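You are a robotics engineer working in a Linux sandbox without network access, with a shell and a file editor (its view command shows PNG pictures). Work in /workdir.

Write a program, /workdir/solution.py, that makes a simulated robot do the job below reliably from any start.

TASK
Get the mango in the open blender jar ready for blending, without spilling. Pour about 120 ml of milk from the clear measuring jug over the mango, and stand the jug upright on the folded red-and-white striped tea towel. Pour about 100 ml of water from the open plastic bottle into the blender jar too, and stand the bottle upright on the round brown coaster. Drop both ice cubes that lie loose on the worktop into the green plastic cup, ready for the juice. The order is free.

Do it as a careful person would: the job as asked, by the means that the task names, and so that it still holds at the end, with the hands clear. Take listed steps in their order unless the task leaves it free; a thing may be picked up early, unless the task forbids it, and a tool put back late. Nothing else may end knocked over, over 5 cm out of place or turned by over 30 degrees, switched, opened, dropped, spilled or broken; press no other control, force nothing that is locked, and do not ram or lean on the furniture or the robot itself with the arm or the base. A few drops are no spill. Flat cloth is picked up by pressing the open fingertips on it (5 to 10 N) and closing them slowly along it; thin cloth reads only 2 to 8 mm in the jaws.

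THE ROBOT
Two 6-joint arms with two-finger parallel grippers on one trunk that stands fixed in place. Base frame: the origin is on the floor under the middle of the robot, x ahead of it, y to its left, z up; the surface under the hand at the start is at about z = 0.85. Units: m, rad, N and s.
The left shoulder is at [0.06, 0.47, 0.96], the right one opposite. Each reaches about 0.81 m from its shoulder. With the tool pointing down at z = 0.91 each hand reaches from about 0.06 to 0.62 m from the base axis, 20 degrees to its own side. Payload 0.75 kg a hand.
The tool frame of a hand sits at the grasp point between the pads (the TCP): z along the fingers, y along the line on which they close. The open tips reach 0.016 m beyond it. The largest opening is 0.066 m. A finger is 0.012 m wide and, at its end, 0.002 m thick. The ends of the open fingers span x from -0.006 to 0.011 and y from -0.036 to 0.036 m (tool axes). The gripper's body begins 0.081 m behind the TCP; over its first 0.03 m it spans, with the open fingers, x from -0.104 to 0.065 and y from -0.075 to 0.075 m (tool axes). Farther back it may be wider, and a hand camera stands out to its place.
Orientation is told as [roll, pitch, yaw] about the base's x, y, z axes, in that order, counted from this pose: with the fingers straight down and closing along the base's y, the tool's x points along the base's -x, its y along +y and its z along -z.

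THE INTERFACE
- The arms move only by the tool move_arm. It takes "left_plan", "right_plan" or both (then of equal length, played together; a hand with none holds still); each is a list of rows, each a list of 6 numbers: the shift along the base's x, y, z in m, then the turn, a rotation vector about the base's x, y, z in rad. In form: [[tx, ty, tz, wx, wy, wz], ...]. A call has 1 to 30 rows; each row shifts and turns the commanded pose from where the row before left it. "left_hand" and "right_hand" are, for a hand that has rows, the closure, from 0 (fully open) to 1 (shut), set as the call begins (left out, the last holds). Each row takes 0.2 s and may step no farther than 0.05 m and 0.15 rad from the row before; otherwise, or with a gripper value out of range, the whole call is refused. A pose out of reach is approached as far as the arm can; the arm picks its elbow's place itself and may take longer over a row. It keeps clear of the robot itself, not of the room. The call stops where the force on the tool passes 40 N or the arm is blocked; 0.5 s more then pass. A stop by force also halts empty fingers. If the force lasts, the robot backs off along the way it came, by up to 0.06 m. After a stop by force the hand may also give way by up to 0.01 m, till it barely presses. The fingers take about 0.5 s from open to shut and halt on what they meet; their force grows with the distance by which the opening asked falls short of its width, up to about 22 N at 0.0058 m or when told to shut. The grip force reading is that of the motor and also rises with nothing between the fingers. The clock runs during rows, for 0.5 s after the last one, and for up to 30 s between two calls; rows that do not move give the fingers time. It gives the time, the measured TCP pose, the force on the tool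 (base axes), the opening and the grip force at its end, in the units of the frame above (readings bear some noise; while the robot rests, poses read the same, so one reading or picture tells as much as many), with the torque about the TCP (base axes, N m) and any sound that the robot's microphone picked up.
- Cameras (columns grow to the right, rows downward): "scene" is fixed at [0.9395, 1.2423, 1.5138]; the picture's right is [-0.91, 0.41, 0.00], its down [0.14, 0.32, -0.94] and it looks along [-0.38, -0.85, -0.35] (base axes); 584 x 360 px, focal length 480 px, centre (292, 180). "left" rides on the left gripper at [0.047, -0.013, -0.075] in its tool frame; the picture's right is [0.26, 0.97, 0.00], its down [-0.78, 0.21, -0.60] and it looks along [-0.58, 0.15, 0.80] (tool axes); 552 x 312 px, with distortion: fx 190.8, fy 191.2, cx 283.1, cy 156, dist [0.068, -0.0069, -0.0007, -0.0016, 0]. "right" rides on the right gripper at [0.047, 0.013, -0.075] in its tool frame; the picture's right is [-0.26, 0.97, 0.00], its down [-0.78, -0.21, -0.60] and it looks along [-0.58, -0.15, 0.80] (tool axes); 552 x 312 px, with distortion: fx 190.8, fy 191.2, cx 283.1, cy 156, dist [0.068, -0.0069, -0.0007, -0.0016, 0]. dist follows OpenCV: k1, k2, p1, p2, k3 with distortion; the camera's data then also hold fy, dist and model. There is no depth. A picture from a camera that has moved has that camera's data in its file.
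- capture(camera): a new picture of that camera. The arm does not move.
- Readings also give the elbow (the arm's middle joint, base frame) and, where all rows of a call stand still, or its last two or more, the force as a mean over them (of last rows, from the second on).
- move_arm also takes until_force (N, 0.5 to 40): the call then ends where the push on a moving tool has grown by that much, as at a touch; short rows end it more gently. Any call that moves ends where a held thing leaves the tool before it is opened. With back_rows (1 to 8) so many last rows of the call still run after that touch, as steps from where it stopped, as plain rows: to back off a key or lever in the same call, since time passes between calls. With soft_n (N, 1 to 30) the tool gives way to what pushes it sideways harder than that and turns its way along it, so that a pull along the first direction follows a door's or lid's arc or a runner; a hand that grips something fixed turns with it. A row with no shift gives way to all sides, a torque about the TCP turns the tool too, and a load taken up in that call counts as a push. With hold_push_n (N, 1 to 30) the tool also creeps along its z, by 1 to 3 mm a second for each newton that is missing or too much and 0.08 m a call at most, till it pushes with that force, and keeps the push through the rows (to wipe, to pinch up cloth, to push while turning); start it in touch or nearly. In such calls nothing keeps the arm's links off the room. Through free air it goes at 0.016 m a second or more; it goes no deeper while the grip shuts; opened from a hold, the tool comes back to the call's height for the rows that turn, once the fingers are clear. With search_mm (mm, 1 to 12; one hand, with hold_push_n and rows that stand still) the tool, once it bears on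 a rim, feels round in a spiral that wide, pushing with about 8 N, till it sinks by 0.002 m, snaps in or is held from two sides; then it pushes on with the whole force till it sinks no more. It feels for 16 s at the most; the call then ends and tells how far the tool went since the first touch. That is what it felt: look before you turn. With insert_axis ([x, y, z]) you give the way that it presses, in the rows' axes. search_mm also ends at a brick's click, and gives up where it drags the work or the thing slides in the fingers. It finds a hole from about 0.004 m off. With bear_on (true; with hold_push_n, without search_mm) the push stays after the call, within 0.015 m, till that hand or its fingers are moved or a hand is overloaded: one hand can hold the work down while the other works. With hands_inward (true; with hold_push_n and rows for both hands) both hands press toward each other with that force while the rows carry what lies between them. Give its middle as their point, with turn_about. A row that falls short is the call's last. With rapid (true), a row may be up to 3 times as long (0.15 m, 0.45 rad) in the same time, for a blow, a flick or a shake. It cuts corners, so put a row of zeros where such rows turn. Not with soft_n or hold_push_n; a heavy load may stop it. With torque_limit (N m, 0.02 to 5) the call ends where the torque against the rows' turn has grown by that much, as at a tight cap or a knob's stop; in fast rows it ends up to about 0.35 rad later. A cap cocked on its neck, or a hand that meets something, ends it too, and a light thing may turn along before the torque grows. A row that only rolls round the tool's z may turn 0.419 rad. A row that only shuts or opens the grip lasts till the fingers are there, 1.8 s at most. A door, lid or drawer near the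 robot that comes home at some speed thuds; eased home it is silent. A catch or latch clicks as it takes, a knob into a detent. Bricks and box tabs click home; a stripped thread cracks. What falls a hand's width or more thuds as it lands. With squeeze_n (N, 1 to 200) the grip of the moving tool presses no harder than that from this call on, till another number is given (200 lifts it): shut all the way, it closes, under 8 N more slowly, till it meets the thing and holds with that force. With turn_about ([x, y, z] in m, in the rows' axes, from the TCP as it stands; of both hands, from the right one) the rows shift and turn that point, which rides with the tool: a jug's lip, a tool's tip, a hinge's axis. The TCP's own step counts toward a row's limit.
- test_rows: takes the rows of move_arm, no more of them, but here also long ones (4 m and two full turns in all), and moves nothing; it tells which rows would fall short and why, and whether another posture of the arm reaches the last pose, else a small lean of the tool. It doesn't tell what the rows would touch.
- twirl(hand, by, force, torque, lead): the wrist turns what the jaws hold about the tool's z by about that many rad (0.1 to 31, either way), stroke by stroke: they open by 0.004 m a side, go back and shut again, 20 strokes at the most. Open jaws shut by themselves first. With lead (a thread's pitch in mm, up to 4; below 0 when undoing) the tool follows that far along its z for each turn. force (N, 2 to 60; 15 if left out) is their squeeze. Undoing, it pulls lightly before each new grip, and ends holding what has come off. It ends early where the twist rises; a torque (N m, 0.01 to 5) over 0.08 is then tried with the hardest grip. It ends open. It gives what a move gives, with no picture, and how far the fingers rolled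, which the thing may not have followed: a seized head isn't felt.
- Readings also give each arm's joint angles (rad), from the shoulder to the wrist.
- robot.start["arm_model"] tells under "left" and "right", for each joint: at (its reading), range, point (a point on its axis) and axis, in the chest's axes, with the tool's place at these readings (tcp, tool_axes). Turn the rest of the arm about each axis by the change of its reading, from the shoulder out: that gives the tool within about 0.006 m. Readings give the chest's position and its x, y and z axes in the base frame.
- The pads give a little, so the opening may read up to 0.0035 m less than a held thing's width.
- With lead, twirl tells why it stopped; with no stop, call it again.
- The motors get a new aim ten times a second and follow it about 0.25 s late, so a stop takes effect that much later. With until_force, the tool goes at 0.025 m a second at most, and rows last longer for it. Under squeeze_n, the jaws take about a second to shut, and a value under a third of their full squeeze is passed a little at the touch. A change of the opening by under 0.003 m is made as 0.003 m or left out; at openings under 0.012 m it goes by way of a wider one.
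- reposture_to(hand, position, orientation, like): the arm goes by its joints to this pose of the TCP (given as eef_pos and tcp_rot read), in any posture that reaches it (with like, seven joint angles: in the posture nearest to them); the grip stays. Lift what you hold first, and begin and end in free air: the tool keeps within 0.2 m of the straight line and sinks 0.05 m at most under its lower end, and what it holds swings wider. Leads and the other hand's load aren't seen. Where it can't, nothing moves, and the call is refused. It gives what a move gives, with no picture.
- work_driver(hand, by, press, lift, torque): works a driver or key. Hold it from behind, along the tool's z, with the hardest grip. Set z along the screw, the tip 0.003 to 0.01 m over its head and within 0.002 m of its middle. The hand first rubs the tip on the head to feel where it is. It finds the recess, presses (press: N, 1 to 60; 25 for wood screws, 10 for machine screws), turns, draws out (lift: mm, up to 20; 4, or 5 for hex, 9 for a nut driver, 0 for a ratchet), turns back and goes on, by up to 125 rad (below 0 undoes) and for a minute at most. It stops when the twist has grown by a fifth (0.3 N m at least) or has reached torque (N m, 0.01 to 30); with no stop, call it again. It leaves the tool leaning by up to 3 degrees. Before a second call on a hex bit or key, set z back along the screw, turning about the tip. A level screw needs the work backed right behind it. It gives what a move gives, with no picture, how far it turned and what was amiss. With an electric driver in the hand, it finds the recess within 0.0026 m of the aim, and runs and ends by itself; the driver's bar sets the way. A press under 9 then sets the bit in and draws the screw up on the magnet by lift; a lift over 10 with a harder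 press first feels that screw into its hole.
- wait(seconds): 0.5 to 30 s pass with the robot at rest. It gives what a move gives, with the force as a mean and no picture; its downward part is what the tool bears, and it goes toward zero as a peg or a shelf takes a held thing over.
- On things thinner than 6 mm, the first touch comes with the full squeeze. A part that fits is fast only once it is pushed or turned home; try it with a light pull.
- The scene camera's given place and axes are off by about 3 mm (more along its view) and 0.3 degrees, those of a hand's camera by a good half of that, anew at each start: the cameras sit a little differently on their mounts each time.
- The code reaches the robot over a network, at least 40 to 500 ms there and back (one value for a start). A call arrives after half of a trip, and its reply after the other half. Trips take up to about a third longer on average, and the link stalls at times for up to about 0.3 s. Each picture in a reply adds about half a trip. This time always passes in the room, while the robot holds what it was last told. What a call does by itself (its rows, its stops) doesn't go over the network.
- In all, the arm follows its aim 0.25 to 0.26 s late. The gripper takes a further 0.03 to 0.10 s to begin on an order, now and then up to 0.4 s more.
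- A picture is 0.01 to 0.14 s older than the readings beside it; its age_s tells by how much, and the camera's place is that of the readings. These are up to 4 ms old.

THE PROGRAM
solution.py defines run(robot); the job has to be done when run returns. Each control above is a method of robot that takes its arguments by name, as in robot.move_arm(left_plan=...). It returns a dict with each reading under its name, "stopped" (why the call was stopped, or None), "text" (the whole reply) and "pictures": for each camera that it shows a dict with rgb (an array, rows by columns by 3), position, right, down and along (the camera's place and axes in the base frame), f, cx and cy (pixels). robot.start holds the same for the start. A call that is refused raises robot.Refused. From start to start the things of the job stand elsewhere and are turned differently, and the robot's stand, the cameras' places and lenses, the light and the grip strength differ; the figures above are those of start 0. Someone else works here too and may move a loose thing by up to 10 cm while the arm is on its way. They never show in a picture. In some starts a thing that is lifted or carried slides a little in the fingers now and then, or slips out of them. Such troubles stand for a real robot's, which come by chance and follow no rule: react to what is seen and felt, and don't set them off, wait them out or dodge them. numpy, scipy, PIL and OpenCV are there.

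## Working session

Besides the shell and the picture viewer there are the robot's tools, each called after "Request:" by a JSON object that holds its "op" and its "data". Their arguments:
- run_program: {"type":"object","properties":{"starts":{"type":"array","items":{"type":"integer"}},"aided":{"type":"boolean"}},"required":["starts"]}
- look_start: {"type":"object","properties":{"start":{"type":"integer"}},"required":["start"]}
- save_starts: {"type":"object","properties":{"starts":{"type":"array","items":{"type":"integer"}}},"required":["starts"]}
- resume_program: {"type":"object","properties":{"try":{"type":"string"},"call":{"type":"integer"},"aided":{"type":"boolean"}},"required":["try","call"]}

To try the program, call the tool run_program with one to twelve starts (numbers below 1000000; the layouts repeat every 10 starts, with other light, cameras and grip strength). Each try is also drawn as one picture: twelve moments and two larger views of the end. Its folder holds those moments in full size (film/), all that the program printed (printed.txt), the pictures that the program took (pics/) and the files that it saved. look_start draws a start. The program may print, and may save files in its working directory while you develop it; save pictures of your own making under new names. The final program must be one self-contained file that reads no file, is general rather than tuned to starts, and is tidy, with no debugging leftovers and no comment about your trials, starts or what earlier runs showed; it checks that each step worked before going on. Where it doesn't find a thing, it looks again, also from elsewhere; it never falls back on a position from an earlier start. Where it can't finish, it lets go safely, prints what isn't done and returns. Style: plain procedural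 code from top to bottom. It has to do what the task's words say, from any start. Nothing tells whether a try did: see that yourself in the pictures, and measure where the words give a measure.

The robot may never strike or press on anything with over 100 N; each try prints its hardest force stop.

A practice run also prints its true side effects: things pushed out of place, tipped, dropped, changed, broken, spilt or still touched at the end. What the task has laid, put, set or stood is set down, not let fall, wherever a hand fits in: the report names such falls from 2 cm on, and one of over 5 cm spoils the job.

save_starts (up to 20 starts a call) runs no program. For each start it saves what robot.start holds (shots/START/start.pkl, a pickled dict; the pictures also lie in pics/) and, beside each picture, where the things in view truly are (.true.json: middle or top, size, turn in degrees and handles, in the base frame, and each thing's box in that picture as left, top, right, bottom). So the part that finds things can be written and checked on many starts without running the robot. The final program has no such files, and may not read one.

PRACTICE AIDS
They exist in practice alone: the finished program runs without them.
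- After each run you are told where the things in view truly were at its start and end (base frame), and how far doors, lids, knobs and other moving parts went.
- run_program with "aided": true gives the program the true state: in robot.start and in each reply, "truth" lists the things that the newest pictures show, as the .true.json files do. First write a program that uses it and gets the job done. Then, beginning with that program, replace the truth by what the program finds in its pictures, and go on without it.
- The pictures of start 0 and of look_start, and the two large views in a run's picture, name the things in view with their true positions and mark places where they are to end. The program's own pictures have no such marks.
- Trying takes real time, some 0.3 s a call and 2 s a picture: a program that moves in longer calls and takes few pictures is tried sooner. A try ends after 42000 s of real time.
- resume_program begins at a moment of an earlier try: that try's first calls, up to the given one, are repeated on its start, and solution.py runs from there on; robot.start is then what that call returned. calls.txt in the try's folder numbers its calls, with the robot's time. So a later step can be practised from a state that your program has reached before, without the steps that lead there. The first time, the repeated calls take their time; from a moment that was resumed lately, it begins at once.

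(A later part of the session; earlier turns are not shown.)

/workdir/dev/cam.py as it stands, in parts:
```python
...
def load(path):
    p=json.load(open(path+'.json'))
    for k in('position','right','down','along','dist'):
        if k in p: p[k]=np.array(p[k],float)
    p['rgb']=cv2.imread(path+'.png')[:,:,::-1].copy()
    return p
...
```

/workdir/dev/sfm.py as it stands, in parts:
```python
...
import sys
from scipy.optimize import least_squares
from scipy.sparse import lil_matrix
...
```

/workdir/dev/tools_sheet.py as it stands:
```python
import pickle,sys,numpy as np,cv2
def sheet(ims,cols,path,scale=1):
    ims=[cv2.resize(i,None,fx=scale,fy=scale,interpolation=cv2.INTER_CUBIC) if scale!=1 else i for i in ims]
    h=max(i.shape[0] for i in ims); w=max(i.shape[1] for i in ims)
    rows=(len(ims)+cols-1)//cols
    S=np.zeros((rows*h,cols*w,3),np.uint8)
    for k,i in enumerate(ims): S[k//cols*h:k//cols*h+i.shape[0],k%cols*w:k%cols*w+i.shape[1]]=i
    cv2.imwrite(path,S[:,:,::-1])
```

Request:
{"op": "run_program", "data": {"starts": [0,1,2,3,4,5,6,7,8,9], "aided": true}}

```text
start 0: the program ran to its end; ended at 43 s after 34 calls; force stops 0; side effects: none; picture: runs/004_start0/film.png
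truly, at the start (base frame, m): measuring jug middle [0.304, -0.139, 0.922], turned 98.0 degrees; blender jar middle [0.48, 0.076, 0.966], turned -90.0 degrees; folded tea towel middle [0.611, -0.185, 0.858], turned 92.0 degrees; water bottle middle [0.462, 0.243, 0.956], turned 5.0 degrees; coaster middle [0.423, 0.491, 0.853], turned 80.0 degrees; plastic cup middle [0.305, 0.044, 0.9], turned 18.0 degrees; ice cube middle [0.285, 0.258, 0.861], turned 46.0 degrees; tea strainer middle [0.35, -0.4, 0.874], turned -90.0 degrees; drinking glass middle [0.55, -0.5, 0.912], turned -30.0 degrees; drinking glass middle [0.54, -0.37, 0.912], turned -50.0 degrees; spoon middle [0.29, 0.8, 0.859], turned -90.0 degrees; mango middle [0.618, 0.448, 0.883], turned -28.0 degrees; mango piece middle [0.485, 0.12, 0.989], turned -16.0 degrees; mango piece middle [0.456, 0.115, 0.952], turned -101.0 degrees
truly, at the end (base frame, m): measuring jug middle [0.304, -0.139, 0.922], turned 98.0 degrees; blender jar middle [0.48, 0.076, 0.966], turned -90.0 degrees; folded tea towel middle [0.611, -0.185, 0.858], turned 92.0 degrees; water bottle middle [0.462, 0.243, 0.956], turned 5.0 degrees; coaster middle [0.423, 0.491, 0.853], turned 80.0 degrees; plastic cup middle [0.305, 0.044, 0.9], turned 18.0 degrees; tea strainer middle [0.35, -0.4, 0.874], turned -90.0 degrees; drinking glass middle [0.55, -0.5, 0.912], turned -30.0 degrees; drinking glass middle [0.54, -0.37, 0.912], turned -50.0 degrees; mango middle [0.618, 0.448, 0.883], turned -28.0 degrees; spoon middle [0.29, 0.8, 0.859], turned -90.0 degrees; mango piece middle [0.485, 0.12, 0.989], turned -16.0 degrees; mango piece middle [0.456, 0.115, 0.952], turned -101.0 degrees; mango middle [0.65, 0.527, 0.884], turned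 -20.0 degrees
truly, parts that move: blender speed dial turns from 0 (shut) to 120 (open) degrees: 0 at the start, 0 to 0 on the way, 0 at the end; drive coupling turns from 0 (shut) to 360 (open) degrees: -0 at the start, -0 to -0 on the way, -0 at the end; pulse button slides from 0 (shut) to 3 (open) mm: -0 at the start, -0 to -0 on the way, -0 at the end

start 1: the program ran to its end; ended at 52 s after 34 calls; force stops 0; side effects: none; picture: runs/004_start1/film.png
truly, at the start (base frame, m): measuring jug middle [0.281, -0.243, 0.922], turned 84.0 degrees; blender jar middle [0.48, 0.026, 0.966], turned -90.0 degrees; folded tea towel middle [0.629, -0.236, 0.858], turned -174.0 degrees; water bottle middle [0.368, 0.204, 0.956], turned -117.0 degrees; coaster middle [0.353, 0.357, 0.853], turned 163.0 degrees; plastic cup middle [0.26, 0.033, 0.9], turned -3.0 degrees; tea strainer middle [0.35, -0.45, 0.874], turned -90.0 degrees; drinking glass middle [0.54, -0.42, 0.912], turned -50.0 degrees; drinking glass middle [0.55, -0.55, 0.912], turned -30.0 degrees; spoon middle [0.29, 0.75, 0.859], turned -90.0 degrees; mango middle [0.618, 0.398, 0.883], turned -28.0 degrees; mango middle [0.65, 0.477, 0.884], turned -20.0 degrees
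truly, at the end (base frame, m): measuring jug middle [0.281, -0.243, 0.922], turned 84.0 degrees; blender jar middle [0.48, 0.026, 0.966], turned -90.0 degrees; folded tea towel middle [0.629, -0.236, 0.858], turned -174.0 degrees; water bottle middle [0.368, 0.204, 0.956], turned -117.0 degrees; coaster middle [0.353, 0.357, 0.853], turned 163.0 degrees; plastic cup middle [0.26, 0.033, 0.9], turned -3.0 degrees; ice cube middle [0.348, 0.081, 0.861], turned -110.0 degrees; tea strainer middle [0.35, -0.45, 0.874], turned -90.0 degrees; drinking glass middle [0.54, -0.42, 0.912], turned -50.0 degrees; drinking glass middle [0.55, -0.55, 0.912], turned -30.0 degrees; mango middle [0.618, 0.398, 0.883], turned -28.0 degrees; mango middle [0.65, 0.477, 0.884], turned -20.0 degrees
truly, parts that move: blender speed dial turns from 0 (shut) to 120 (open) degrees: 0 at the start, 0 to 0 on the way, 0 at the end; drive coupling turns from 0 (shut) to 360 (open) degrees: -0 at the start, -0 to -0 on the way, -0 at the end; pulse button slides from 0 (shut) to 3 (open) mm: -0 at the start, -0 to -0 on the way, -0 at the end

start 2: the program ran to its end; ended at 47 s after 34 calls; force stops 0; side effects: none; picture: runs/004_start2/film.png
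truly, at the start (base frame, m): measuring jug middle [0.317, -0.246, 0.922], turned 158.0 degrees; blender jar middle [0.48, -0.024, 0.966], turned -90.0 degrees; folded tea towel middle [0.563, -0.227, 0.858], turned 100.0 degrees; water bottle middle [0.422, 0.174, 0.956], turned 18.0 degrees; coaster middle [0.334, 0.359, 0.853], turned -72.0 degrees; plastic cup middle [0.352, -0.067, 0.9], turned 172.0 degrees; tea strainer middle [0.35, -0.5, 0.874], turned -90.0 degrees; drinking glass middle [0.54, -0.47, 0.912], turned -50.0 degrees; spoon middle [0.29, 0.7, 0.859], turned -90.0 degrees; drinking glass middle [0.55, -0.6, 0.912], turned -30.0 degrees; mango middle [0.618, 0.348, 0.883], turned -28.0 degrees
truly, at the end (base frame, m): measuring jug middle [0.317, -0.246, 0.922], turned 158.0 degrees; blender jar middle [0.48, -0.024, 0.966], turned -90.0 degrees; folded tea towel middle [0.563, -0.227, 0.858], turned 100.0 degrees; water bottle middle [0.422, 0.174, 0.956], turned 18.0 degrees; coaster middle [0.334, 0.359, 0.853], turned -72.0 degrees; ice cube middle [0.241, 0.09, 0.861], turned -111.0 degrees; plastic cup middle [0.352, -0.067, 0.9], turned 172.0 degrees; tea strainer middle [0.35, -0.5, 0.874], turned -90.0 degrees; drinking glass middle [0.54, -0.47, 0.912], turned -50.0 degrees; drinking glass middle [0.55, -0.6, 0.912], turned -30.0 degrees
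truly, parts that move: blender speed dial turns from 0 (shut) to 120 (open) degrees: 0 at the start, 0 to 0 on the way, 0 at the end; drive coupling turns from 0 (shut) to 360 (open) degrees: -0 at the start, -0 to -0 on the way, -0 at the end; pulse button slides from 0 (shut) to 3 (open) mm: -0 at the start, -0 to -0 on the way, -0 at the end

start 3: the program ran to its end; ended at 64 s after 34 calls; force stops 0; side effects: none; picture: runs/004_start3/film.png
truly, at the start (base frame, m): measuring jug middle [0.322, -0.177, 0.922], turned -31.0 degrees; blender jar middle [0.48, 0.026, 0.966], turned -90.0 degrees; folded tea towel middle [0.636, -0.227, 0.858], turned -28.0 degrees; water bottle middle [0.413, 0.212, 0.956], turned 171.0 degrees; coaster middle [0.401, 0.352, 0.853], turned -44.0 degrees; plastic cup middle [0.263, 0.0, 0.9], turned 11.0 degrees; tea strainer middle [0.35, -0.45, 0.874], turned -90.0 degrees; drinking glass middle [0.54, -0.42, 0.912], turned -50.0 degrees; drinking glass middle [0.55, -0.55, 0.912], turned -30.0 degrees; spoon middle [0.29, 0.75, 0.859], turned -90.0 degrees; mango middle [0.618, 0.398, 0.883], turned -28.0 degrees; mango middle [0.65, 0.477, 0.884], turned -20.0 degrees
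truly, at the end (base frame, m): measuring jug middle [0.322, -0.177, 0.922], turned -31.0 degrees; blender jar middle [0.48, 0.026, 0.966], turned -90.0 degrees; folded tea towel middle [0.636, -0.227, 0.858], turned -28.0 degrees; water bottle middle [0.413, 0.212, 0.956], turned 171.0 degrees; coaster middle [0.401, 0.352, 0.853], turned -44.0 degrees; ice cube middle [0.433, 0.141, 0.861], turned -104.0 degrees; plastic cup middle [0.263, 0.0, 0.9], turned 11.0 degrees; ice cube middle [0.286, 0.089, 0.861], turned -15.0 degrees; tea strainer middle [0.35, -0.45, 0.874], turned -90.0 degrees; drinking glass middle [0.54, -0.42, 0.912], turned -50.0 degrees; drinking glass middle [0.55, -0.55, 0.912], turned -30.0 degrees; mango middle [0.618, 0.398, 0.883], turned -28.0 degrees; mango middle [0.65, 0.477, 0.884], turned -20.0 degrees
truly, parts that move: blender speed dial turns from 0 (shut) to 120 (open) degrees: 0 at the start, 0 to 0 on the way, 0 at the end; drive coupling turns from 0 (shut) to 360 (open) degrees: -0 at the start, -0 to -0 on the way, -0 at the end; pulse button slides from 0 (shut) to 3 (open) mm: -0 at the start, -0 to -0 on the way, -0 at the end

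start 4: the program ran to its end; ended at 57 s after 34 calls; force stops 0; side effects: none; picture: runs/004_start4/film.png
truly, at the start (base frame, m): measuring jug middle [0.358, -0.237, 0.922], turned 97.0 degrees; blender jar middle [0.53, -0.024, 0.966], turned -90.0 degrees; folded tea towel middle [0.583, -0.259, 0.858], turned 158.0 degrees; water bottle middle [0.446, 0.186, 0.956], turned 44.0 degrees; coaster middle [0.377, 0.353, 0.853], turned 87.0 degrees; plastic cup middle [0.334, -0.065, 0.9], turned 106.0 degrees; ice cube middle [0.293, 0.191, 0.861], turned 111.0 degrees; tea strainer middle [0.4, -0.5, 0.874], turned -90.0 degrees; spoon middle [0.34, 0.7, 0.859], turned -90.0 degrees; drinking glass middle [0.59, -0.47, 0.912], turned -50.0 degrees; drinking glass middle [0.6, -0.6, 0.912], turned -30.0 degrees
truly, at the end (base frame, m): measuring jug middle [0.358, -0.237, 0.922], turned 97.0 degrees; blender jar middle [0.53, -0.024, 0.966], turned -90.0 degrees; folded tea towel middle [0.583, -0.259, 0.858], turned 158.0 degrees; water bottle middle [0.446, 0.186, 0.956], turned 44.0 degrees; coaster middle [0.377, 0.353, 0.853], turned 87.0 degrees; ice cube middle [0.3, 0.104, 0.861], turned 175.0 degrees; plastic cup middle [0.334, -0.065, 0.9], turned 106.0 degrees; tea strainer middle [0.4, -0.5, 0.874], turned -90.0 degrees; drinking glass middle [0.59, -0.47, 0.912], turned -50.0 degrees; drinking glass middle [0.6, -0.6, 0.912], turned -30.0 degrees
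truly, parts that move: blender speed dial turns from 0 (shut) to 120 (open) degrees: 0 at the start, 0 to 0 on the way, 0 at the end; pulse button slides from 0 (shut) to 3 (open) mm: -0 at the start, -0 to -0 on the way, -0 at the end; drive coupling turns from 0 (shut) to 360 (open) degrees: -0 at the start, -0 to -0 on the way, -0 at the end

start 5: the program ran to its end; ended at 48 s after 34 calls; force stops 0; side effects: none; picture: runs/004_start5/film.png
truly, at the start (base frame, m): measuring jug middle [0.349, -0.271, 0.922], turned -40.0 degrees; blender jar middle [0.48, -0.024, 0.966], turned -90.0 degrees; folded tea towel middle [0.637, -0.223, 0.858], turned 90.0 degrees; water bottle middle [0.395, 0.132, 0.956], turned 179.0 degrees; coaster middle [0.383, 0.294, 0.853], turned 97.0 degrees; plastic cup middle [0.268, -0.092, 0.9], turned 55.0 degrees; ice cube middle [0.382, -0.035, 0.861], turned 164.0 degrees; tea strainer middle [0.35, -0.5, 0.874], turned -90.0 degrees; drinking glass middle [0.54, -0.47, 0.912], turned -50.0 degrees; spoon middle [0.29, 0.7, 0.859], turned -90.0 degrees; drinking glass middle [0.55, -0.6, 0.912], turned -30.0 degrees; mango middle [0.618, 0.348, 0.883], turned -28.0 degrees; mango middle [0.65, 0.427, 0.884], turned -20.0 degrees
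truly, at the end (base frame, m): measuring jug middle [0.349, -0.271, 0.922], turned -40.0 degrees; blender jar middle [0.48, -0.024, 0.966], turned -90.0 degrees; folded tea towel middle [0.637, -0.223, 0.858], turned 90.0 degrees; water bottle middle [0.395, 0.132, 0.956], turned 179.0 degrees; coaster middle [0.383, 0.294, 0.853], turned 97.0 degrees; ice cube middle [0.249, 0.07, 0.861], turned 10.0 degrees; plastic cup middle [0.268, -0.092, 0.9], turned 55.0 degrees; ice cube middle [0.382, -0.035, 0.861], turned 164.0 degrees; tea strainer middle [0.35, -0.5, 0.874], turned -90.0 degrees; drinking glass middle [0.54, -0.47, 0.912], turned -50.0 degrees; drinking glass middle [0.55, -0.6, 0.912], turned -30.0 degrees; mango middle [0.618, 0.348, 0.883], turned -28.0 degrees
truly, parts that move: blender speed dial turns from 0 (shut) to 120 (open) degrees: 0 at the start, 0 to 0 on the way, 0 at the end; drive coupling turns from 0 (shut) to 360 (open) degrees: -0 at the start, -0 to -0 on the way, -0 at the end; pulse button slides from 0 (shut) to 3 (open) mm: -0 at the start, -0 to -0 on the way, -0 at the end

start 6: the program ran to its end; ended at 47 s after 34 calls; force stops 0; side effects: none; picture: runs/004_start6/film.png
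truly, at the start (base frame, m): measuring jug middle [0.367, -0.157, 0.922], turned 173.0 degrees; blender jar middle [0.53, 0.026, 0.966], turned -90.0 degrees; folded tea towel middle [0.689, -0.245, 0.858], turned 175.0 degrees; water bottle middle [0.359, 0.315, 0.956], turned 171.0 degrees; coaster middle [0.47, 0.32, 0.853], turned -90.0 degrees; ice cube middle [0.32, 0.214, 0.861], turned -107.0 degrees; plastic cup middle [0.341, 0.027, 0.9], turned -77.0 degrees; ice cube middle [0.405, 0.213, 0.861], turned 173.0 degrees; tea strainer middle [0.4, -0.45, 0.874], turned -90.0 degrees; drinking glass middle [0.59, -0.42, 0.912], turned -50.0 degrees; spoon middle [0.34, 0.75, 0.859], turned -90.0 degrees; drinking glass middle [0.6, -0.55, 0.912], turned -30.0 degrees
truly, at the end (base frame, m): measuring jug middle [0.367, -0.157, 0.922], turned 173.0 degrees; blender jar middle [0.53, 0.026, 0.966], turned -90.0 degrees; folded tea towel middle [0.689, -0.245, 0.858], turned 175.0 degrees; water bottle middle [0.359, 0.315, 0.956], turned 171.0 degrees; coaster middle [0.47, 0.32, 0.853], turned -90.0 degrees; plastic cup middle [0.341, 0.027, 0.9], turned -77.0 degrees; tea strainer middle [0.4, -0.45, 0.874], turned -90.0 degrees; drinking glass middle [0.59, -0.42, 0.912], turned -50.0 degrees; drinking glass middle [0.6, -0.55, 0.912], turned -30.0 degrees
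truly, parts that move: blender speed dial turns from 0 (shut) to 120 (open) degrees: 0 at the start, 0 to 0 on the way, 0 at the end; pulse button slides from 0 (shut) to 3 (open) mm: -0 at the start, -0 to -0 on the way, -0 at the end

start 7: the program ran to its end; ended at 57 s after 34 calls; force stops 0; side effects: none; picture: runs/004_start7/film.png
truly, at the start (base frame, m): measuring jug middle [0.352, -0.216, 0.922], turned 130.0 degrees; blender jar middle [0.53, 0.026, 0.966], turned -90.0 degrees; folded tea towel middle [0.661, -0.212, 0.858], turned 98.0 degrees; water bottle middle [0.338, 0.222, 0.956], turned -136.0 degrees; coaster middle [0.413, 0.404, 0.853], turned 92.0 degrees; ice cube middle [0.359, 0.084, 0.861], turned 13.0 degrees; plastic cup middle [0.392, -0.016, 0.9], turned -178.0 degrees; tea strainer middle [0.4, -0.45, 0.874], turned -90.0 degrees; spoon middle [0.34, 0.75, 0.859], turned -90.0 degrees; drinking glass middle [0.59, -0.42, 0.912], turned -50.0 degrees; drinking glass middle [0.6, -0.55, 0.912], turned -30.0 degrees
truly, at the end (base frame, m): measuring jug middle [0.352, -0.216, 0.922], turned 130.0 degrees; blender jar middle [0.53, 0.026, 0.966], turned -90.0 degrees; folded tea towel middle [0.661, -0.212, 0.858], turned 98.0 degrees; water bottle middle [0.338, 0.222, 0.956], turned -136.0 degrees; coaster middle [0.413, 0.404, 0.853], turned 92.0 degrees; ice cube middle [0.359, 0.084, 0.861], turned 13.0 degrees; plastic cup middle [0.392, -0.016, 0.9], turned -178.0 degrees; ice cube middle [0.315, -0.015, 0.861], turned -1.0 degrees; tea strainer middle [0.4, -0.45, 0.874], turned -90.0 degrees; drinking glass middle [0.59, -0.42, 0.912], turned -50.0 degrees; drinking glass middle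 [0.6, -0.55, 0.912], turned -30.0 degrees
truly, parts that move: blender speed dial turns from 0 (shut) to 120 (open) degrees: 0 at the start, 0 to 0 on the way, 0 at the end; drive coupling turns from 0 (shut) to 360 (open) degrees: -0 at the start, -0 to -0 on the way, -0 at the end; pulse button slides from 0 (shut) to 3 (open) mm: -0 at the start, -0 to -0 on the way, -0 at the end

start 8: the program ran to its end; ended at 49 s after 34 calls; force stops 0; side effects: none; picture: runs/004_start8/film.png
truly, at the start (base frame, m): measuring jug middle [0.313, -0.346, 0.922], turned -9.0 degrees; blender jar middle [0.48, -0.074, 0.966], turned -90.0 degrees; folded tea towel middle [0.613, -0.318, 0.858], turned -159.0 degrees; water bottle middle [0.391, 0.158, 0.956], turned 136.0 degrees; coaster middle [0.408, 0.344, 0.853], turned -21.0 degrees; plastic cup middle [0.319, -0.079, 0.9], turned -109.0 degrees; tea strainer middle [0.35, -0.55, 0.874], turned -90.0 degrees; spoon middle [0.29, 0.65, 0.859], turned -90.0 degrees; drinking glass middle [0.54, -0.52, 0.912], turned -50.0 degrees; drinking glass middle [0.55, -0.65, 0.912], turned -30.0 degrees; mango piece middle [0.586, 0.649, 0.867], turned -60.0 degrees
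truly, at the end (base frame, m): measuring jug middle [0.313, -0.346, 0.922], turned -9.0 degrees; blender jar middle [0.48, -0.074, 0.966], turned -90.0 degrees; folded tea towel middle [0.613, -0.318, 0.858], turned -159.0 degrees; water bottle middle [0.391, 0.158, 0.956], turned 136.0 degrees; coaster middle [0.408, 0.344, 0.853], turned -21.0 degrees; ice cube middle [0.285, 0.077, 0.861], turned 59.0 degrees; plastic cup middle [0.319, -0.079, 0.9], turned -109.0 degrees; ice cube middle [0.268, 0.129, 0.861], turned 179.0 degrees; tea strainer middle [0.35, -0.55, 0.874], turned -90.0 degrees; spoon middle [0.29, 0.65, 0.859], turned -90.0 degrees; drinking glass middle [0.54, -0.52, 0.912], turned -50.0 degrees; drinking glass middle [0.55, -0.65, 0.912], turned -30.0 degrees
truly, parts that move: blender speed dial turns from 0 (shut) to 120 (open) degrees: 0 at the start, 0 to 0 on the way, 0 at the end; pulse button slides from 0 (shut) to 3 (open) mm: -0 at the start, -0 to -0 on the way, -0 at the end; drive coupling turns from 0 (shut) to 360 (open) degrees: -0 at the start, -0 to -0 on the way, -0 at the end

start 9: the program ran to its end; ended at 44 s after 34 calls; force stops 0; side effects: none; picture: runs/004_start9/film.png
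truly, at the start (base frame, m): measuring jug middle [0.328, -0.222, 0.922], turned 124.0 degrees; blender jar middle [0.48, 0.026, 0.966], turned -90.0 degrees; folded tea towel middle [0.567, -0.239, 0.858], turned -94.0 degrees; water bottle middle [0.283, 0.34, 0.956], turned -97.0 degrees; coaster middle [0.417, 0.383, 0.853], turned 173.0 degrees; ice cube middle [0.348, 0.246, 0.861], turned 176.0 degrees; plastic cup middle [0.287, 0.022, 0.9], turned 137.0 degrees; ice cube middle [0.379, 0.197, 0.861], turned 45.0 degrees; tea strainer middle [0.35, -0.45, 0.874], turned -90.0 degrees; drinking glass middle [0.54, -0.42, 0.912], turned -50.0 degrees; drinking glass middle [0.55, -0.55, 0.912], turned -30.0 degrees; spoon middle [0.29, 0.75, 0.859], turned -90.0 degrees; mango middle [0.618, 0.398, 0.883], turned -28.0 degrees; mango middle [0.65, 0.477, 0.884], turned -20.0 degrees
truly, at the end (base frame, m): measuring jug middle [0.328, -0.222, 0.922], turned 124.0 degrees; blender jar middle [0.48, 0.026, 0.966], turned -90.0 degrees; folded tea towel middle [0.567, -0.239, 0.858], turned -94.0 degrees; water bottle middle [0.283, 0.34, 0.956], turned -97.0 degrees; coaster middle [0.417, 0.383, 0.853], turned 173.0 degrees; plastic cup middle [0.287, 0.022, 0.9], turned 137.0 degrees; ice cube middle [0.379, 0.197, 0.861], turned 45.0 degrees; tea strainer middle [0.35, -0.45, 0.874], turned -90.0 degrees; drinking glass middle [0.54, -0.42, 0.912], turned -50.0 degrees; drinking glass middle [0.55, -0.55, 0.912], turned -30.0 degrees; mango middle [0.65, 0.477, 0.884], turned -20.0 degrees
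truly, parts that move: blender speed dial turns from 0 (shut) to 120 (open) degrees: 0 at the start, 0 to 0 on the way, 0 at the end; drive coupling turns from 0 (shut) to 360 (open) degrees: -0 at the start, -0 to -0 on the way, -0 at the end; pulse button slides from 0 (shut) to 3 (open) mm: -0 at the start, -0 to -0 on the way, -0 at the end
```

```bash
mkdir -p /workdir/dev/src; cd /workdir/dev; cat > src/10_base.py <<'E'
import cv2
import numpy as np
from scipy import ndimage
from scipy.optimize import least_squares
from scipy.spatial.transform import Rotation

TABLE = 0.85
UP = np.array([0.0, 0.0, 1.0])
SIDE = {"left": -1, "right": 1}
HAND_DOWN = np.diag([-1.0, 1.0, -1.0])
JOINT_LOW = np.array([-3.05, -1.81, 0.035, -3.05, -1.83, -3.05])
JOINT_HIGH = np.array([3.05, 1.22, 3.10, 3.05, 2.19, 3.05])
WRIST_TO_TCP = 0.1997

# What is known of each arm: its commanded pose, its joints, its camera's mount and their errors.
arms = {"left": {}, "right": {}}


# ---------------------------------------------------------------- geometry and kinematics

def rot_y(a):
    c, s = np.cos(a), np.sin(a)
    return np.array([[c, 0, s], [0, 1.0, 0], [-s, 0, c]])


def rot_z(a):
    c, s = np.cos(a), np.sin(a)
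    return np.array([[c, -s, 0], [s, c, 0], [0, 0, 1.0]])


def turn(vector):
    return cv2.Rodrigues(np.asarray(vector, float))[0]


def turn_vector(R):
    return Rotation.from_matrix(R).as_rotvec()


def from_rpy(rpy):
    return Rotation.from_euler("xyz", rpy).as_matrix() @ HAND_DOWN


def unit(v):
    return v / np.linalg.norm(v, axis=-1, keepdims=True)


def wrap(a):
    return (a + np.pi) % (2 * np.pi) - np.pi


def shoulder(hand):
    return np.array([0.06, -0.47 * SIDE[hand], 0.96])


def forward(hand, q):
    """The TCP's position and axes, and the places of the elbow and the wrist."""
    s = SIDE[hand]
    waist = rot_z(s * q[0])
    elbow = shoulder(hand) + waist @ rot_y(q[1]) @ [0.06, 0, 0.3]
    forearm = waist @ rot_y(q[1] + q[2])
    wrist = elbow + 0.3 * forearm[:, 2]
    R = forearm @ rot_z(s * q[3]) @ rot_y(q[4]) @ rot_z(s * q[5])
    return wrist + WRIST_TO_TCP * R[:, 2], R, elbow, wrist


def inverse(hand, p, R, near):
    """The joints nearest to 'near' that put the TCP at this pose, or None if it is too far."""
    s = SIDE[hand]
    d = p - WRIST_TO_TCP * R[:, 2] - shoulder(hand)
    upper, crank = np.hypot(0.06, 0.3), np.arctan2(0.06, 0.3)
    cosine = (d @ d - upper ** 2 - 0.09) / (0.6 * upper)
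    if abs(cosine) > 1:
        return None
    bend = np.arccos(cosine)
    q0 = np.arctan2(d[1], d[0])
    q1 = np.arctan2(np.hypot(d[0], d[1]), d[2]) - np.arctan2(0.3 * np.sin(bend), upper + 0.3 * cosine) - crank
    M = (rot_z(q0) @ rot_y(q1 + bend + crank)).T @ R
    options = [np.array([s * q0, q1, bend + crank, s * np.arctan2(g * M[1, 2], g * M[0, 2]),
                         g * np.arccos(np.clip(M[2, 2], -1, 1)), s * np.arctan2(g * M[2, 1], -g * M[2, 0])])
               for g in (1, -1)]
    return min(options, key=lambda q: np.abs(q - near).sum())


def read_pose(reply, hand):
    return np.array(reply[hand + "_eef_pos"]), from_rpy(reply[hand + "_tcp_rot"])


def read_joints(reply, hand):
    return inverse(hand, *read_pose(reply, hand), np.delete(reply[hand + "_joint angles"], 2))


# ---------------------------------------------------------------- cameras

def make_view(picture, hand=None):
    """A picture with its lens and its place. A hand's view also keeps the joint readings."""
    R = Rotation.from_matrix(np.array([picture[k] for k in ("right", "down", "along")]).T).as_matrix()
    view = {"rgb": np.asarray(picture["rgb"]), "R": R, "t": np.array(picture["position"], float), "hand": hand,
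            "K": np.array([[picture["f"], 0, picture["cx"]], [0, picture.get("fy", picture["f"]), picture["cy"]],
                           [0, 0, 1]]) - [[0, 0, 0.5], [0, 0, 0.5], [0, 0, 0]],
            "dist": np.array(picture.get("dist", np.zeros(5)), float)}
    if hand and "mount" in arms[hand]:
        offset, axes = arms[hand]["mount"]
        view["q"] = inverse(hand, view["t"] - R @ axes.T @ offset, R @ axes.T, arms[hand]["q"])
        view["R"], view["t"] = camera_pose(hand, view["q"], arms[hand]["error"])
    return view


def camera_pose(hand, q, error):
    """Where a hand's camera truly is; error holds six joint offsets and the mount's shift and turn."""
    p, R = forward(hand, q + error[:6])[:2]
    offset, axes = arms[hand]["mount"]
    return R @ turn(error[9:]) @ axes, p + R @ (offset + error[6:9])


def project(view, points):
    """Pixels of points; those beside or behind the camera land far outside the picture."""
    c = (np.asarray(points, float) - view["t"]) @ view["R"]
    ahead = c[..., 2] > 0.42 * np.linalg.norm(c, axis=-1)
    depth = np.where(ahead, c[..., 2], 1.0)
    x, y = c[..., 0] / depth, c[..., 1] / depth
    k1, k2, p1, p2, k3 = view["dist"]
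    r2 = x * x + y * y
    gain = 1 + r2 * (k1 + r2 * (k2 + r2 * k3))
    K = view["K"]
    u = K[0, 0] * (x * gain + 2 * p1 * x * y + p2 * (r2 + 2 * x * x)) + K[0, 2]
    v = K[1, 1] * (y * gain + p1 * (r2 + 2 * y * y) + 2 * p2 * x * y) + K[1, 2]
    return np.where(ahead[..., None], np.stack([u, v], -1), -1000.0)


def undistort(view, pixels):
    pixels = np.asarray(pixels, float).reshape(-1, 1, 2)
    flat = cv2.undistortPointsIter(pixels, view["K"], view["dist"], None, None, (3, 30, 1e-8)).reshape(-1, 2)
    return np.c_[flat, np.ones(len(flat))]


def at_height(view, pixels, z):
    """Where the rays through these pixels meet the level plane at height z."""
    rays = undistort(view, pixels) @ view["R"].T
    return view["t"] + rays * ((z - view["t"][2]) / np.minimum(rays[:, 2], -1e-3))[:, None]


def set_up_arm(start, hand):
    p, R = read_pose(start, hand)
    view = make_view(start["pictures"][hand])
    arms[hand].update(aim=(p, R), q=read_joints(start, hand), error=np.zeros(12),
                      mount=(R.T @ (view["t"] - p), R.T @ view["R"]))


E
cat > src/20_calib.py <<'E'
# ---------------------------------------------------------------- finding the arms' errors

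ERROR_SPREAD = np.tile(np.r_[np.radians([3, 1, 1, 4, 3, 3]), [0.0015] * 3, np.radians([0.2] * 3)], 2)


def finger_mask(views):
    """The pixels that the open fingers cover: dark in nearly all views of one hand."""
    grey = np.array([v["rgb"].mean(2) for v in views])
    grey /= np.percentile(grey, 85, axis=(1, 2), keepdims=True)
    dark = cv2.morphologyEx((np.percentile(grey, 70, axis=0) < 0.55).astype(np.uint8), cv2.MORPH_OPEN, np.ones((3, 3)))
    return dark > 0


def features(view):
    free = ~ndimage.binary_dilation(arms[view["hand"]]["fingers"], iterations=6)
    sift = cv2.SIFT_create(contrastThreshold=0.012, edgeThreshold=8, enable_precise_upscale=True)
    keys, codes = sift.detectAndCompute(cv2.cvtColor(view["rgb"], cv2.COLOR_RGB2GRAY), free.astype(np.uint8))
    small = np.array([k.size < 12 for k in keys])
    codes = codes[small]
    return undistort(view, np.array([k.pt for k in keys])[small]), np.sqrt(codes / codes.sum(1, keepdims=True))


def match_features(found):
    """Rows of view, view, feature, feature for mutual and distinct best matches."""
    rows = []
    for a in range(len(found)):
        for b in range(a):
            alike = found[a][1] @ found[b][1].T
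            i, j = np.arange(len(alike)), alike.argmax(1)
            second, best = np.sqrt(np.maximum(2 - 2 * np.sort(alike, 1)[:, -2:].T, 0))
            good = (alike.argmax(0)[j] == i) & (best < 0.8 * second)
            rows += [(a, b, m, n) for m, n in zip(i[good], j[good])]
    return np.array(rows)


def camera_poses(views, errors):
    poses = [camera_pose(v["hand"], v["q"], errors[:12] if v["hand"] == "left" else errors[12:]) for v in views]
    return np.array([R for R, _ in poses]), np.array([t for _, t in poses])


def ray_gaps(R, t, a, b, ray_a, ray_b):
    """By what angle matched rays miss each other."""
    u, v = unit(np.einsum("nij,nj->ni", R[a], ray_a)), unit(np.einsum("nij,nj->ni", R[b], ray_b))
    nu, nv = np.cross(t[b] - t[a], u), np.cross(t[b] - t[a], v)
    return (nu * v).sum(1) / np.sqrt((nu ** 2).sum(1) + (nv ** 2).sum(1) + 1e-12)


def make_tracks(found, matches, R, t, tolerance):
    """Chains matches into points in space; gives the points and rows of view, point, x, y."""
    groups = {}
    for a, b, i, j in matches:
        joined = groups.get((a, i), {(a, i)}) | groups.get((b, j), {(b, j)})
        groups.update(dict.fromkeys(joined, joined))
    points, seen = [], []
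    for group in {id(g): sorted(g) for g in groups.values()}.values():
        cams = np.array([a for a, _ in group])
        rays = np.array([found[a][0][i] for a, i in group])
        d = unit(np.einsum("nij,nj->ni", R[cams], rays))
        weight = np.ones(len(d))
        for _ in range(4):
            across = (np.eye(3) - d[:, :, None] * d[:, None]) * weight[:, None, None]
            point = np.linalg.solve(across.sum(0) + 1e-9 * np.eye(3), np.einsum("nij,nj->i", across, t[cams]))
            miss = np.linalg.norm(unit(point - t[cams]) - d, axis=1)
            weight = 1 / (1 + (miss / tolerance) ** 2)
        good = miss < tolerance
        if len(set(cams[good])) >= 2 and good.mean() > 0.6 and 0.1 < np.linalg.norm(point - t[cams[0]]) < 2.5:
            seen += [(a, len(points), ray[0], ray[1]) for a, ray in zip(cams[good], rays[good])]
            points.append(point)
    return np.array(points), np.array(seen)


def adjust_bundle(views, errors, points, seen, heights):
    """Refines the arms' errors together with the points; heights is NaN for a point at no known height."""
    cams, ids = seen[:, 0].astype(int), seen[:, 1].astype(int)
    n, known = len(views), np.isfinite(heights)
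    play = np.zeros((n, 6))
    play_spread = np.tile([0.0004] * 3 + [0.001] * 3, n)
    prior = np.diag(np.r_[ERROR_SPREAD, play_spread] ** -2.0)
    for _ in range(12):
        R, t = camera_poses(views, errors)
        moved = [camera_poses(views, errors + step) for step in 1e-5 * np.eye(24)]
        effect = np.array([np.c_[t2 - t, turn_vector(R2 @ R.transpose(0, 2, 1))].ravel() / 1e-5 for R2, t2 in moved])
        effect = np.c_[effect.T, np.eye(6 * n)]
        R, t = Rotation.from_rotvec(play[:, 3:]).as_matrix() @ R, t + play[:, :3]
        arm = points[ids] - t[cams]
        c = np.einsum("nji,nj->ni", R[cams], arm)
        miss = c[:, :2] / c[:, 2:] - seen[:, 2:]
        weight = 1 / (0.003 ** 2 + (miss ** 2).sum(1))
        lens = np.zeros((len(c), 2, 3))
        lens[:, 0, 0] = lens[:, 1, 1] = 1 / c[:, 2]
        lens[:, :, 2] = -c[:, :2] / c[:, 2:] ** 2
        by_point = lens @ R[cams].transpose(0, 2, 1)
        by_camera = np.concatenate([-by_point, np.cross(by_point, arm[:, None])], 2)
        both = np.concatenate([by_camera, by_point, miss[:, :, None]], 2)
        products = weight[:, None, None] * both.transpose(0, 2, 1) @ both
        of_camera, of_point, mixed = np.zeros((n, 10, 10)), np.zeros((len(points), 10, 10)), np.zeros((n, len(points), 6, 3))
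        np.add.at(of_camera, cams, products)
        np.add.at(of_point, ids, products)
        np.add.at(mixed, (cams, ids), products[:, :6, 6:9])
        above = points[known, 2] - heights[known]
        pull = 1 / (0.003 ** 2 + above ** 2)
        of_point[known, 8, 8] += pull
        of_point[known, 8, 9] += pull * above
        spread = np.linalg.inv(of_point[:, 6:9, 6:9] + np.eye(3))
        reduced = np.einsum("apij,pjk->aipk", mixed, spread).reshape(6 * n, -1)
        mixed = mixed.transpose(0, 2, 1, 3).reshape(6 * n, -1)
        normal = block_diag(*of_camera[:, :6, :6]) - reduced @ mixed.T
        slope = of_camera[:, :6, 9].ravel() - reduced @ of_point[:, 6:9, 9].ravel()
        step = -np.linalg.solve(effect.T @ normal @ effect + prior, effect.T @ slope + prior @ np.r_[errors, play.ravel()])
        errors, play = errors + step[:24], play + step[24:].reshape(n, 6)
        points = points - np.einsum("pij,pj->pi", spread, of_point[:, 6:9, 9] + (mixed.T @ effect @ step).reshape(-1, 3))
    return errors, points, np.linalg.norm(miss, axis=1)


def calibrate(views):
    """Finds both arms' errors from features that their views share, and corrects the views' places."""
    for hand in arms:
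        arms[hand]["fingers"] = finger_mask([v for v in views if v["hand"] == hand])
    found = [features(v) for v in views]
    matches = match_features(found)
    pairs = (matches[:, 0], matches[:, 1], np.array([found[a][0][i] for a, _, i, _ in matches]),
             np.array([found[b][0][j] for _, b, _, j in matches]))
    errors = np.zeros(24)
    for scale in (0.04, 0.015, 0.005):
        errors = least_squares(lambda e: np.r_[ray_gaps(*camera_poses(views, e), *pairs) / scale, e / ERROR_SPREAD],
                               errors, loss="cauchy", x_scale=ERROR_SPREAD, max_nfev=10).x
    for tolerance in (0.012, 0.006):
        R, t = camera_poses(views, errors)
        points, seen = make_tracks(found, matches[np.abs(ray_gaps(R, t, *pairs)) < tolerance], R, t, tolerance)
        errors, points, miss = adjust_bundle(views, errors, points, seen, known_heights(views, points, seen))
    arms["left"]["error"], arms["right"]["error"] = errors[:12], errors[12:]
    for view in views:
        view["R"], view["t"] = camera_pose(view["hand"], view["q"], arms[view["hand"]]["error"])
    return points, seen, miss


E
sed -i 's/^from scipy.optimize/from scipy.linalg import block_diag\nfrom scipy.optimize/' src/10_base.py
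cat > lib.py <<'E'
import glob,pickle,sys,time
for f in sorted(glob.glob('/workdir/dev/src/*.py')): exec(compile(open(f).read(),f,'exec'))
from tools_sheet import sheet
np.set_printoptions(suppress=True,linewidth=200,precision=4)
def load_survey(path):
    D=pickle.load(open(path,'rb'))
    for h in arms: arms[h].clear(); set_up_arm(D['start'],h)
    views=[];T={}
    for l in D['log']:
        arms[l['h']]['q']=read_joints(l['r'],l['h']);views.append(make_view(l['pic'],l['h']))
        for t in l['truth'] or []: T[(t['name'],tuple(t['centre']))]=t
    return D,views,list(T.values())
def truth(T,n): return [t for t in T if t['name']==n]
E
cat > t_cal.py <<'E'
from lib import *
import lib
lib.known_heights=lambda v,p,s: np.full(len(p),np.nan)
for s in range(10):
    D,V,T=load_survey(f'../runs/004_start{s}/cal.pkl');t0=time.time()
    P,seen,miss=calibrate(V)
    hs=np.array([SIDE[v['hand']] for v in V])[seen[:,0].astype(int)];ids=seen[:,1].astype(int)
    cross=len(set(ids[hs>0])&set(ids[hs<0]))
    c=np.array(truth(T,'coaster')[0]['centre']);k=(np.linalg.norm(P[:,:2]-c[:2],axis=1)<.045)&(abs(P[:,2]-.856)<.02)
    w=np.array(truth(T,'folded tea towel')[0]['centre']);k2=(np.linalg.norm(P[:,:2]-w[:2],axis=1)<.1)&(abs(P[:,2]-.86)<.02)
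    print(s,round(time.time()-t0,1),len(P),len(seen),'cross',cross,'miss %.2f'%(np.median(miss)*190),'coaster',k.sum(),np.median(P[k,2]).round(4),'towel',k2.sum(),np.median(P[k2,2]).round(4))
    for h in arms:
        e=arms[h]['error'];q=V[0 if h=='left' else 1]['q'];print('    ',h,np.degrees(e[:6]).round(2),(e[6:9]*1000).round(1),np.degrees(e[9:]).round(2),'tcp',((forward(h,q+e[:6])[0]-forward(h,q)[0])*1000).round(1))
E
python3 t_cal.py
```

```text
0 2.4 305 713 cross 88 miss 0.20 coaster 13 0.8573 towel 26 0.8634
     left [ 0.41 -0.28  0.01 -1.92  0.2  -0.81] [ 0.1 -0.9  1.2] [0.04 0.03 0.02] tcp [-1.7  4.6  1.2]
     right [-0.15 -0.35 -0.11  1.07 -1.05 -3.95] [ 0.4 -2.3 -1.1] [ 0.09 -0.02  0.02] tcp [2.7 2.9 2.1]
1 2.3 317 726 cross 85 miss 0.23 coaster 15 0.8534 towel 21 0.8555
     left [ 2.3   0.5  -0.24 -6.21 -2.48 -0.55] [-0.5 -1.6 -0.5] [0.   0.17 0.03] tcp [11.1 10.6  0.3]
     right [-0.94 -0.59  0.68  1.7  -1.03  3.25] [-0.1  0.1 -1.1] [ 0.06 -0.    0.01] tcp [ 0.4  1.7 -0.8]
2 2.5 352 830 cross 74 miss 0.21 coaster 48 0.8563 towel 21 0.8592
     left [ 0.58  0.13 -0.64 -0.16 -1.09 -0.34] [-0.5 -2.1 -0.6] [-0.08 -0.18  0.03] tcp [ 5.4 -1.9  2.7]
     right [ 0.37  0.3  -0.47 -3.09  1.18 -0.81] [-0.7  0.2 -0.5] [-0.02  0.28 -0.01] tcp [-2.2 -8.6  1.3]
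3 2.3 292 672 cross 88 miss 0.22 coaster 15 0.855 towel 19 0.8555
     left [-0.67 -0.16  0.42  2.34  1.1   1.03] [-0.1 -1.2 -0.4] [-0.04 -0.01  0.01] tcp [-5.1 -4.9 -1.2]
     right [-0.3  -0.02  0.41  1.11  1.07  0.97] [ 0.2  0.2 -0.5] [-0.2  -0.06  0.  ] tcp [-4.5  2.4 -1.8]
4 2.2 251 577 cross 72 miss 0.21 coaster 11 0.8525 towel 18 0.8563
     left [-0.69  0.05  0.49  1.29 -0.14 -1.52] [-1.7 -1.1  1.3] [-0.06 -0.04  0.03] tcp [-0.2 -1.4 -2.6]
     right [ 0.81  0.29 -0.15 -2.12 -1.15  1.99] [-3.4 -0.5  1.8] [-0.11  0.1   0.  ] tcp [ 5.3 -3.6 -0.4]
5 2.1 208 485 cross 60 miss 0.20 coaster 5 0.8542 towel 14 0.8593
     left [-0.44 -0.    0.27  0.49  0.38 -3.  ] [ 0.6 -1.3  0.1] [ 0.08 -0.03  0.03] tcp [-1.8  0.2 -1.3]
     right [-0.29  0.19 -0.3   1.01  0.15 -3.13] [ 0.2 -1.1 -1.1] [-0.07  0.04  0.  ] tcp [0.7 2.1 0.7]
6 2.3 270 612 cross 72 miss 0.22 coaster 1 0.8471 towel 16 0.8529
     left [-0.1   0.53 -0.13  1.44 -1.59 -0.84] [-0.9  1.   1.2] [-0.24 -0.03 -0.01] tcp [ 7.6 -4.3 -1.5]
     right [-0.16  0.48 -0.08 -0.89 -0.49 -1.61] [-0.  -0.2 -0.7] [-0.08  0.01 -0.  ] tcp [ 3.5 -3.6 -1.6]
7 2.6 337 774 cross 99 miss 0.22 coaster 6 0.8559 towel 24 0.8564
     left [ 0.68  0.09  0.44 -2.04  0.42 -1.3 ] [-2.3 -0.4  0. ] [-0.21  0.28  0.02] tcp [-1.9  3.9 -2.4]
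     right [-0.35  0.04  0.35  1.6   0.02 -0.53] [ 0.  -1.5  0.8] [-0.05  0.01  0.02] tcp [-0.6  3.8 -1.8]
8 2.4 288 676 cross 58 miss 0.21 coaster 25 0.8514 towel 13 0.8503
     left [-1.74 -0.18  0.58  4.    2.04  0.52] [ 2.3 -1.4  0.5] [0.14 0.15 0.01] tcp [-8.6 -6.  -1.4]
     right [-0.4  -0.07  0.41  1.8   1.04 -0.75] [ 0.3 -0.3  0.7] [-0.   -0.11  0.  ] tcp [-4.6  4.3 -1.6]
9 2.3 311 721 cross 79 miss 0.22 coaster 17 0.8545 towel 27 0.8555
     left [ 1.04  0.83 -1.28 -1.4  -2.14  0.51] [ 2.7 -1.1 -0.7] [-0.19  0.21  0.  ] tcp [12.7  0.1  3. ]
     right [ 0.1   0.21 -0.23 -3.19  1.05 -4.56] [-1.3 -0.7  0.3] [-0.01  0.04 -0.01] tcp [ -2.6 -10.    0.5]
```

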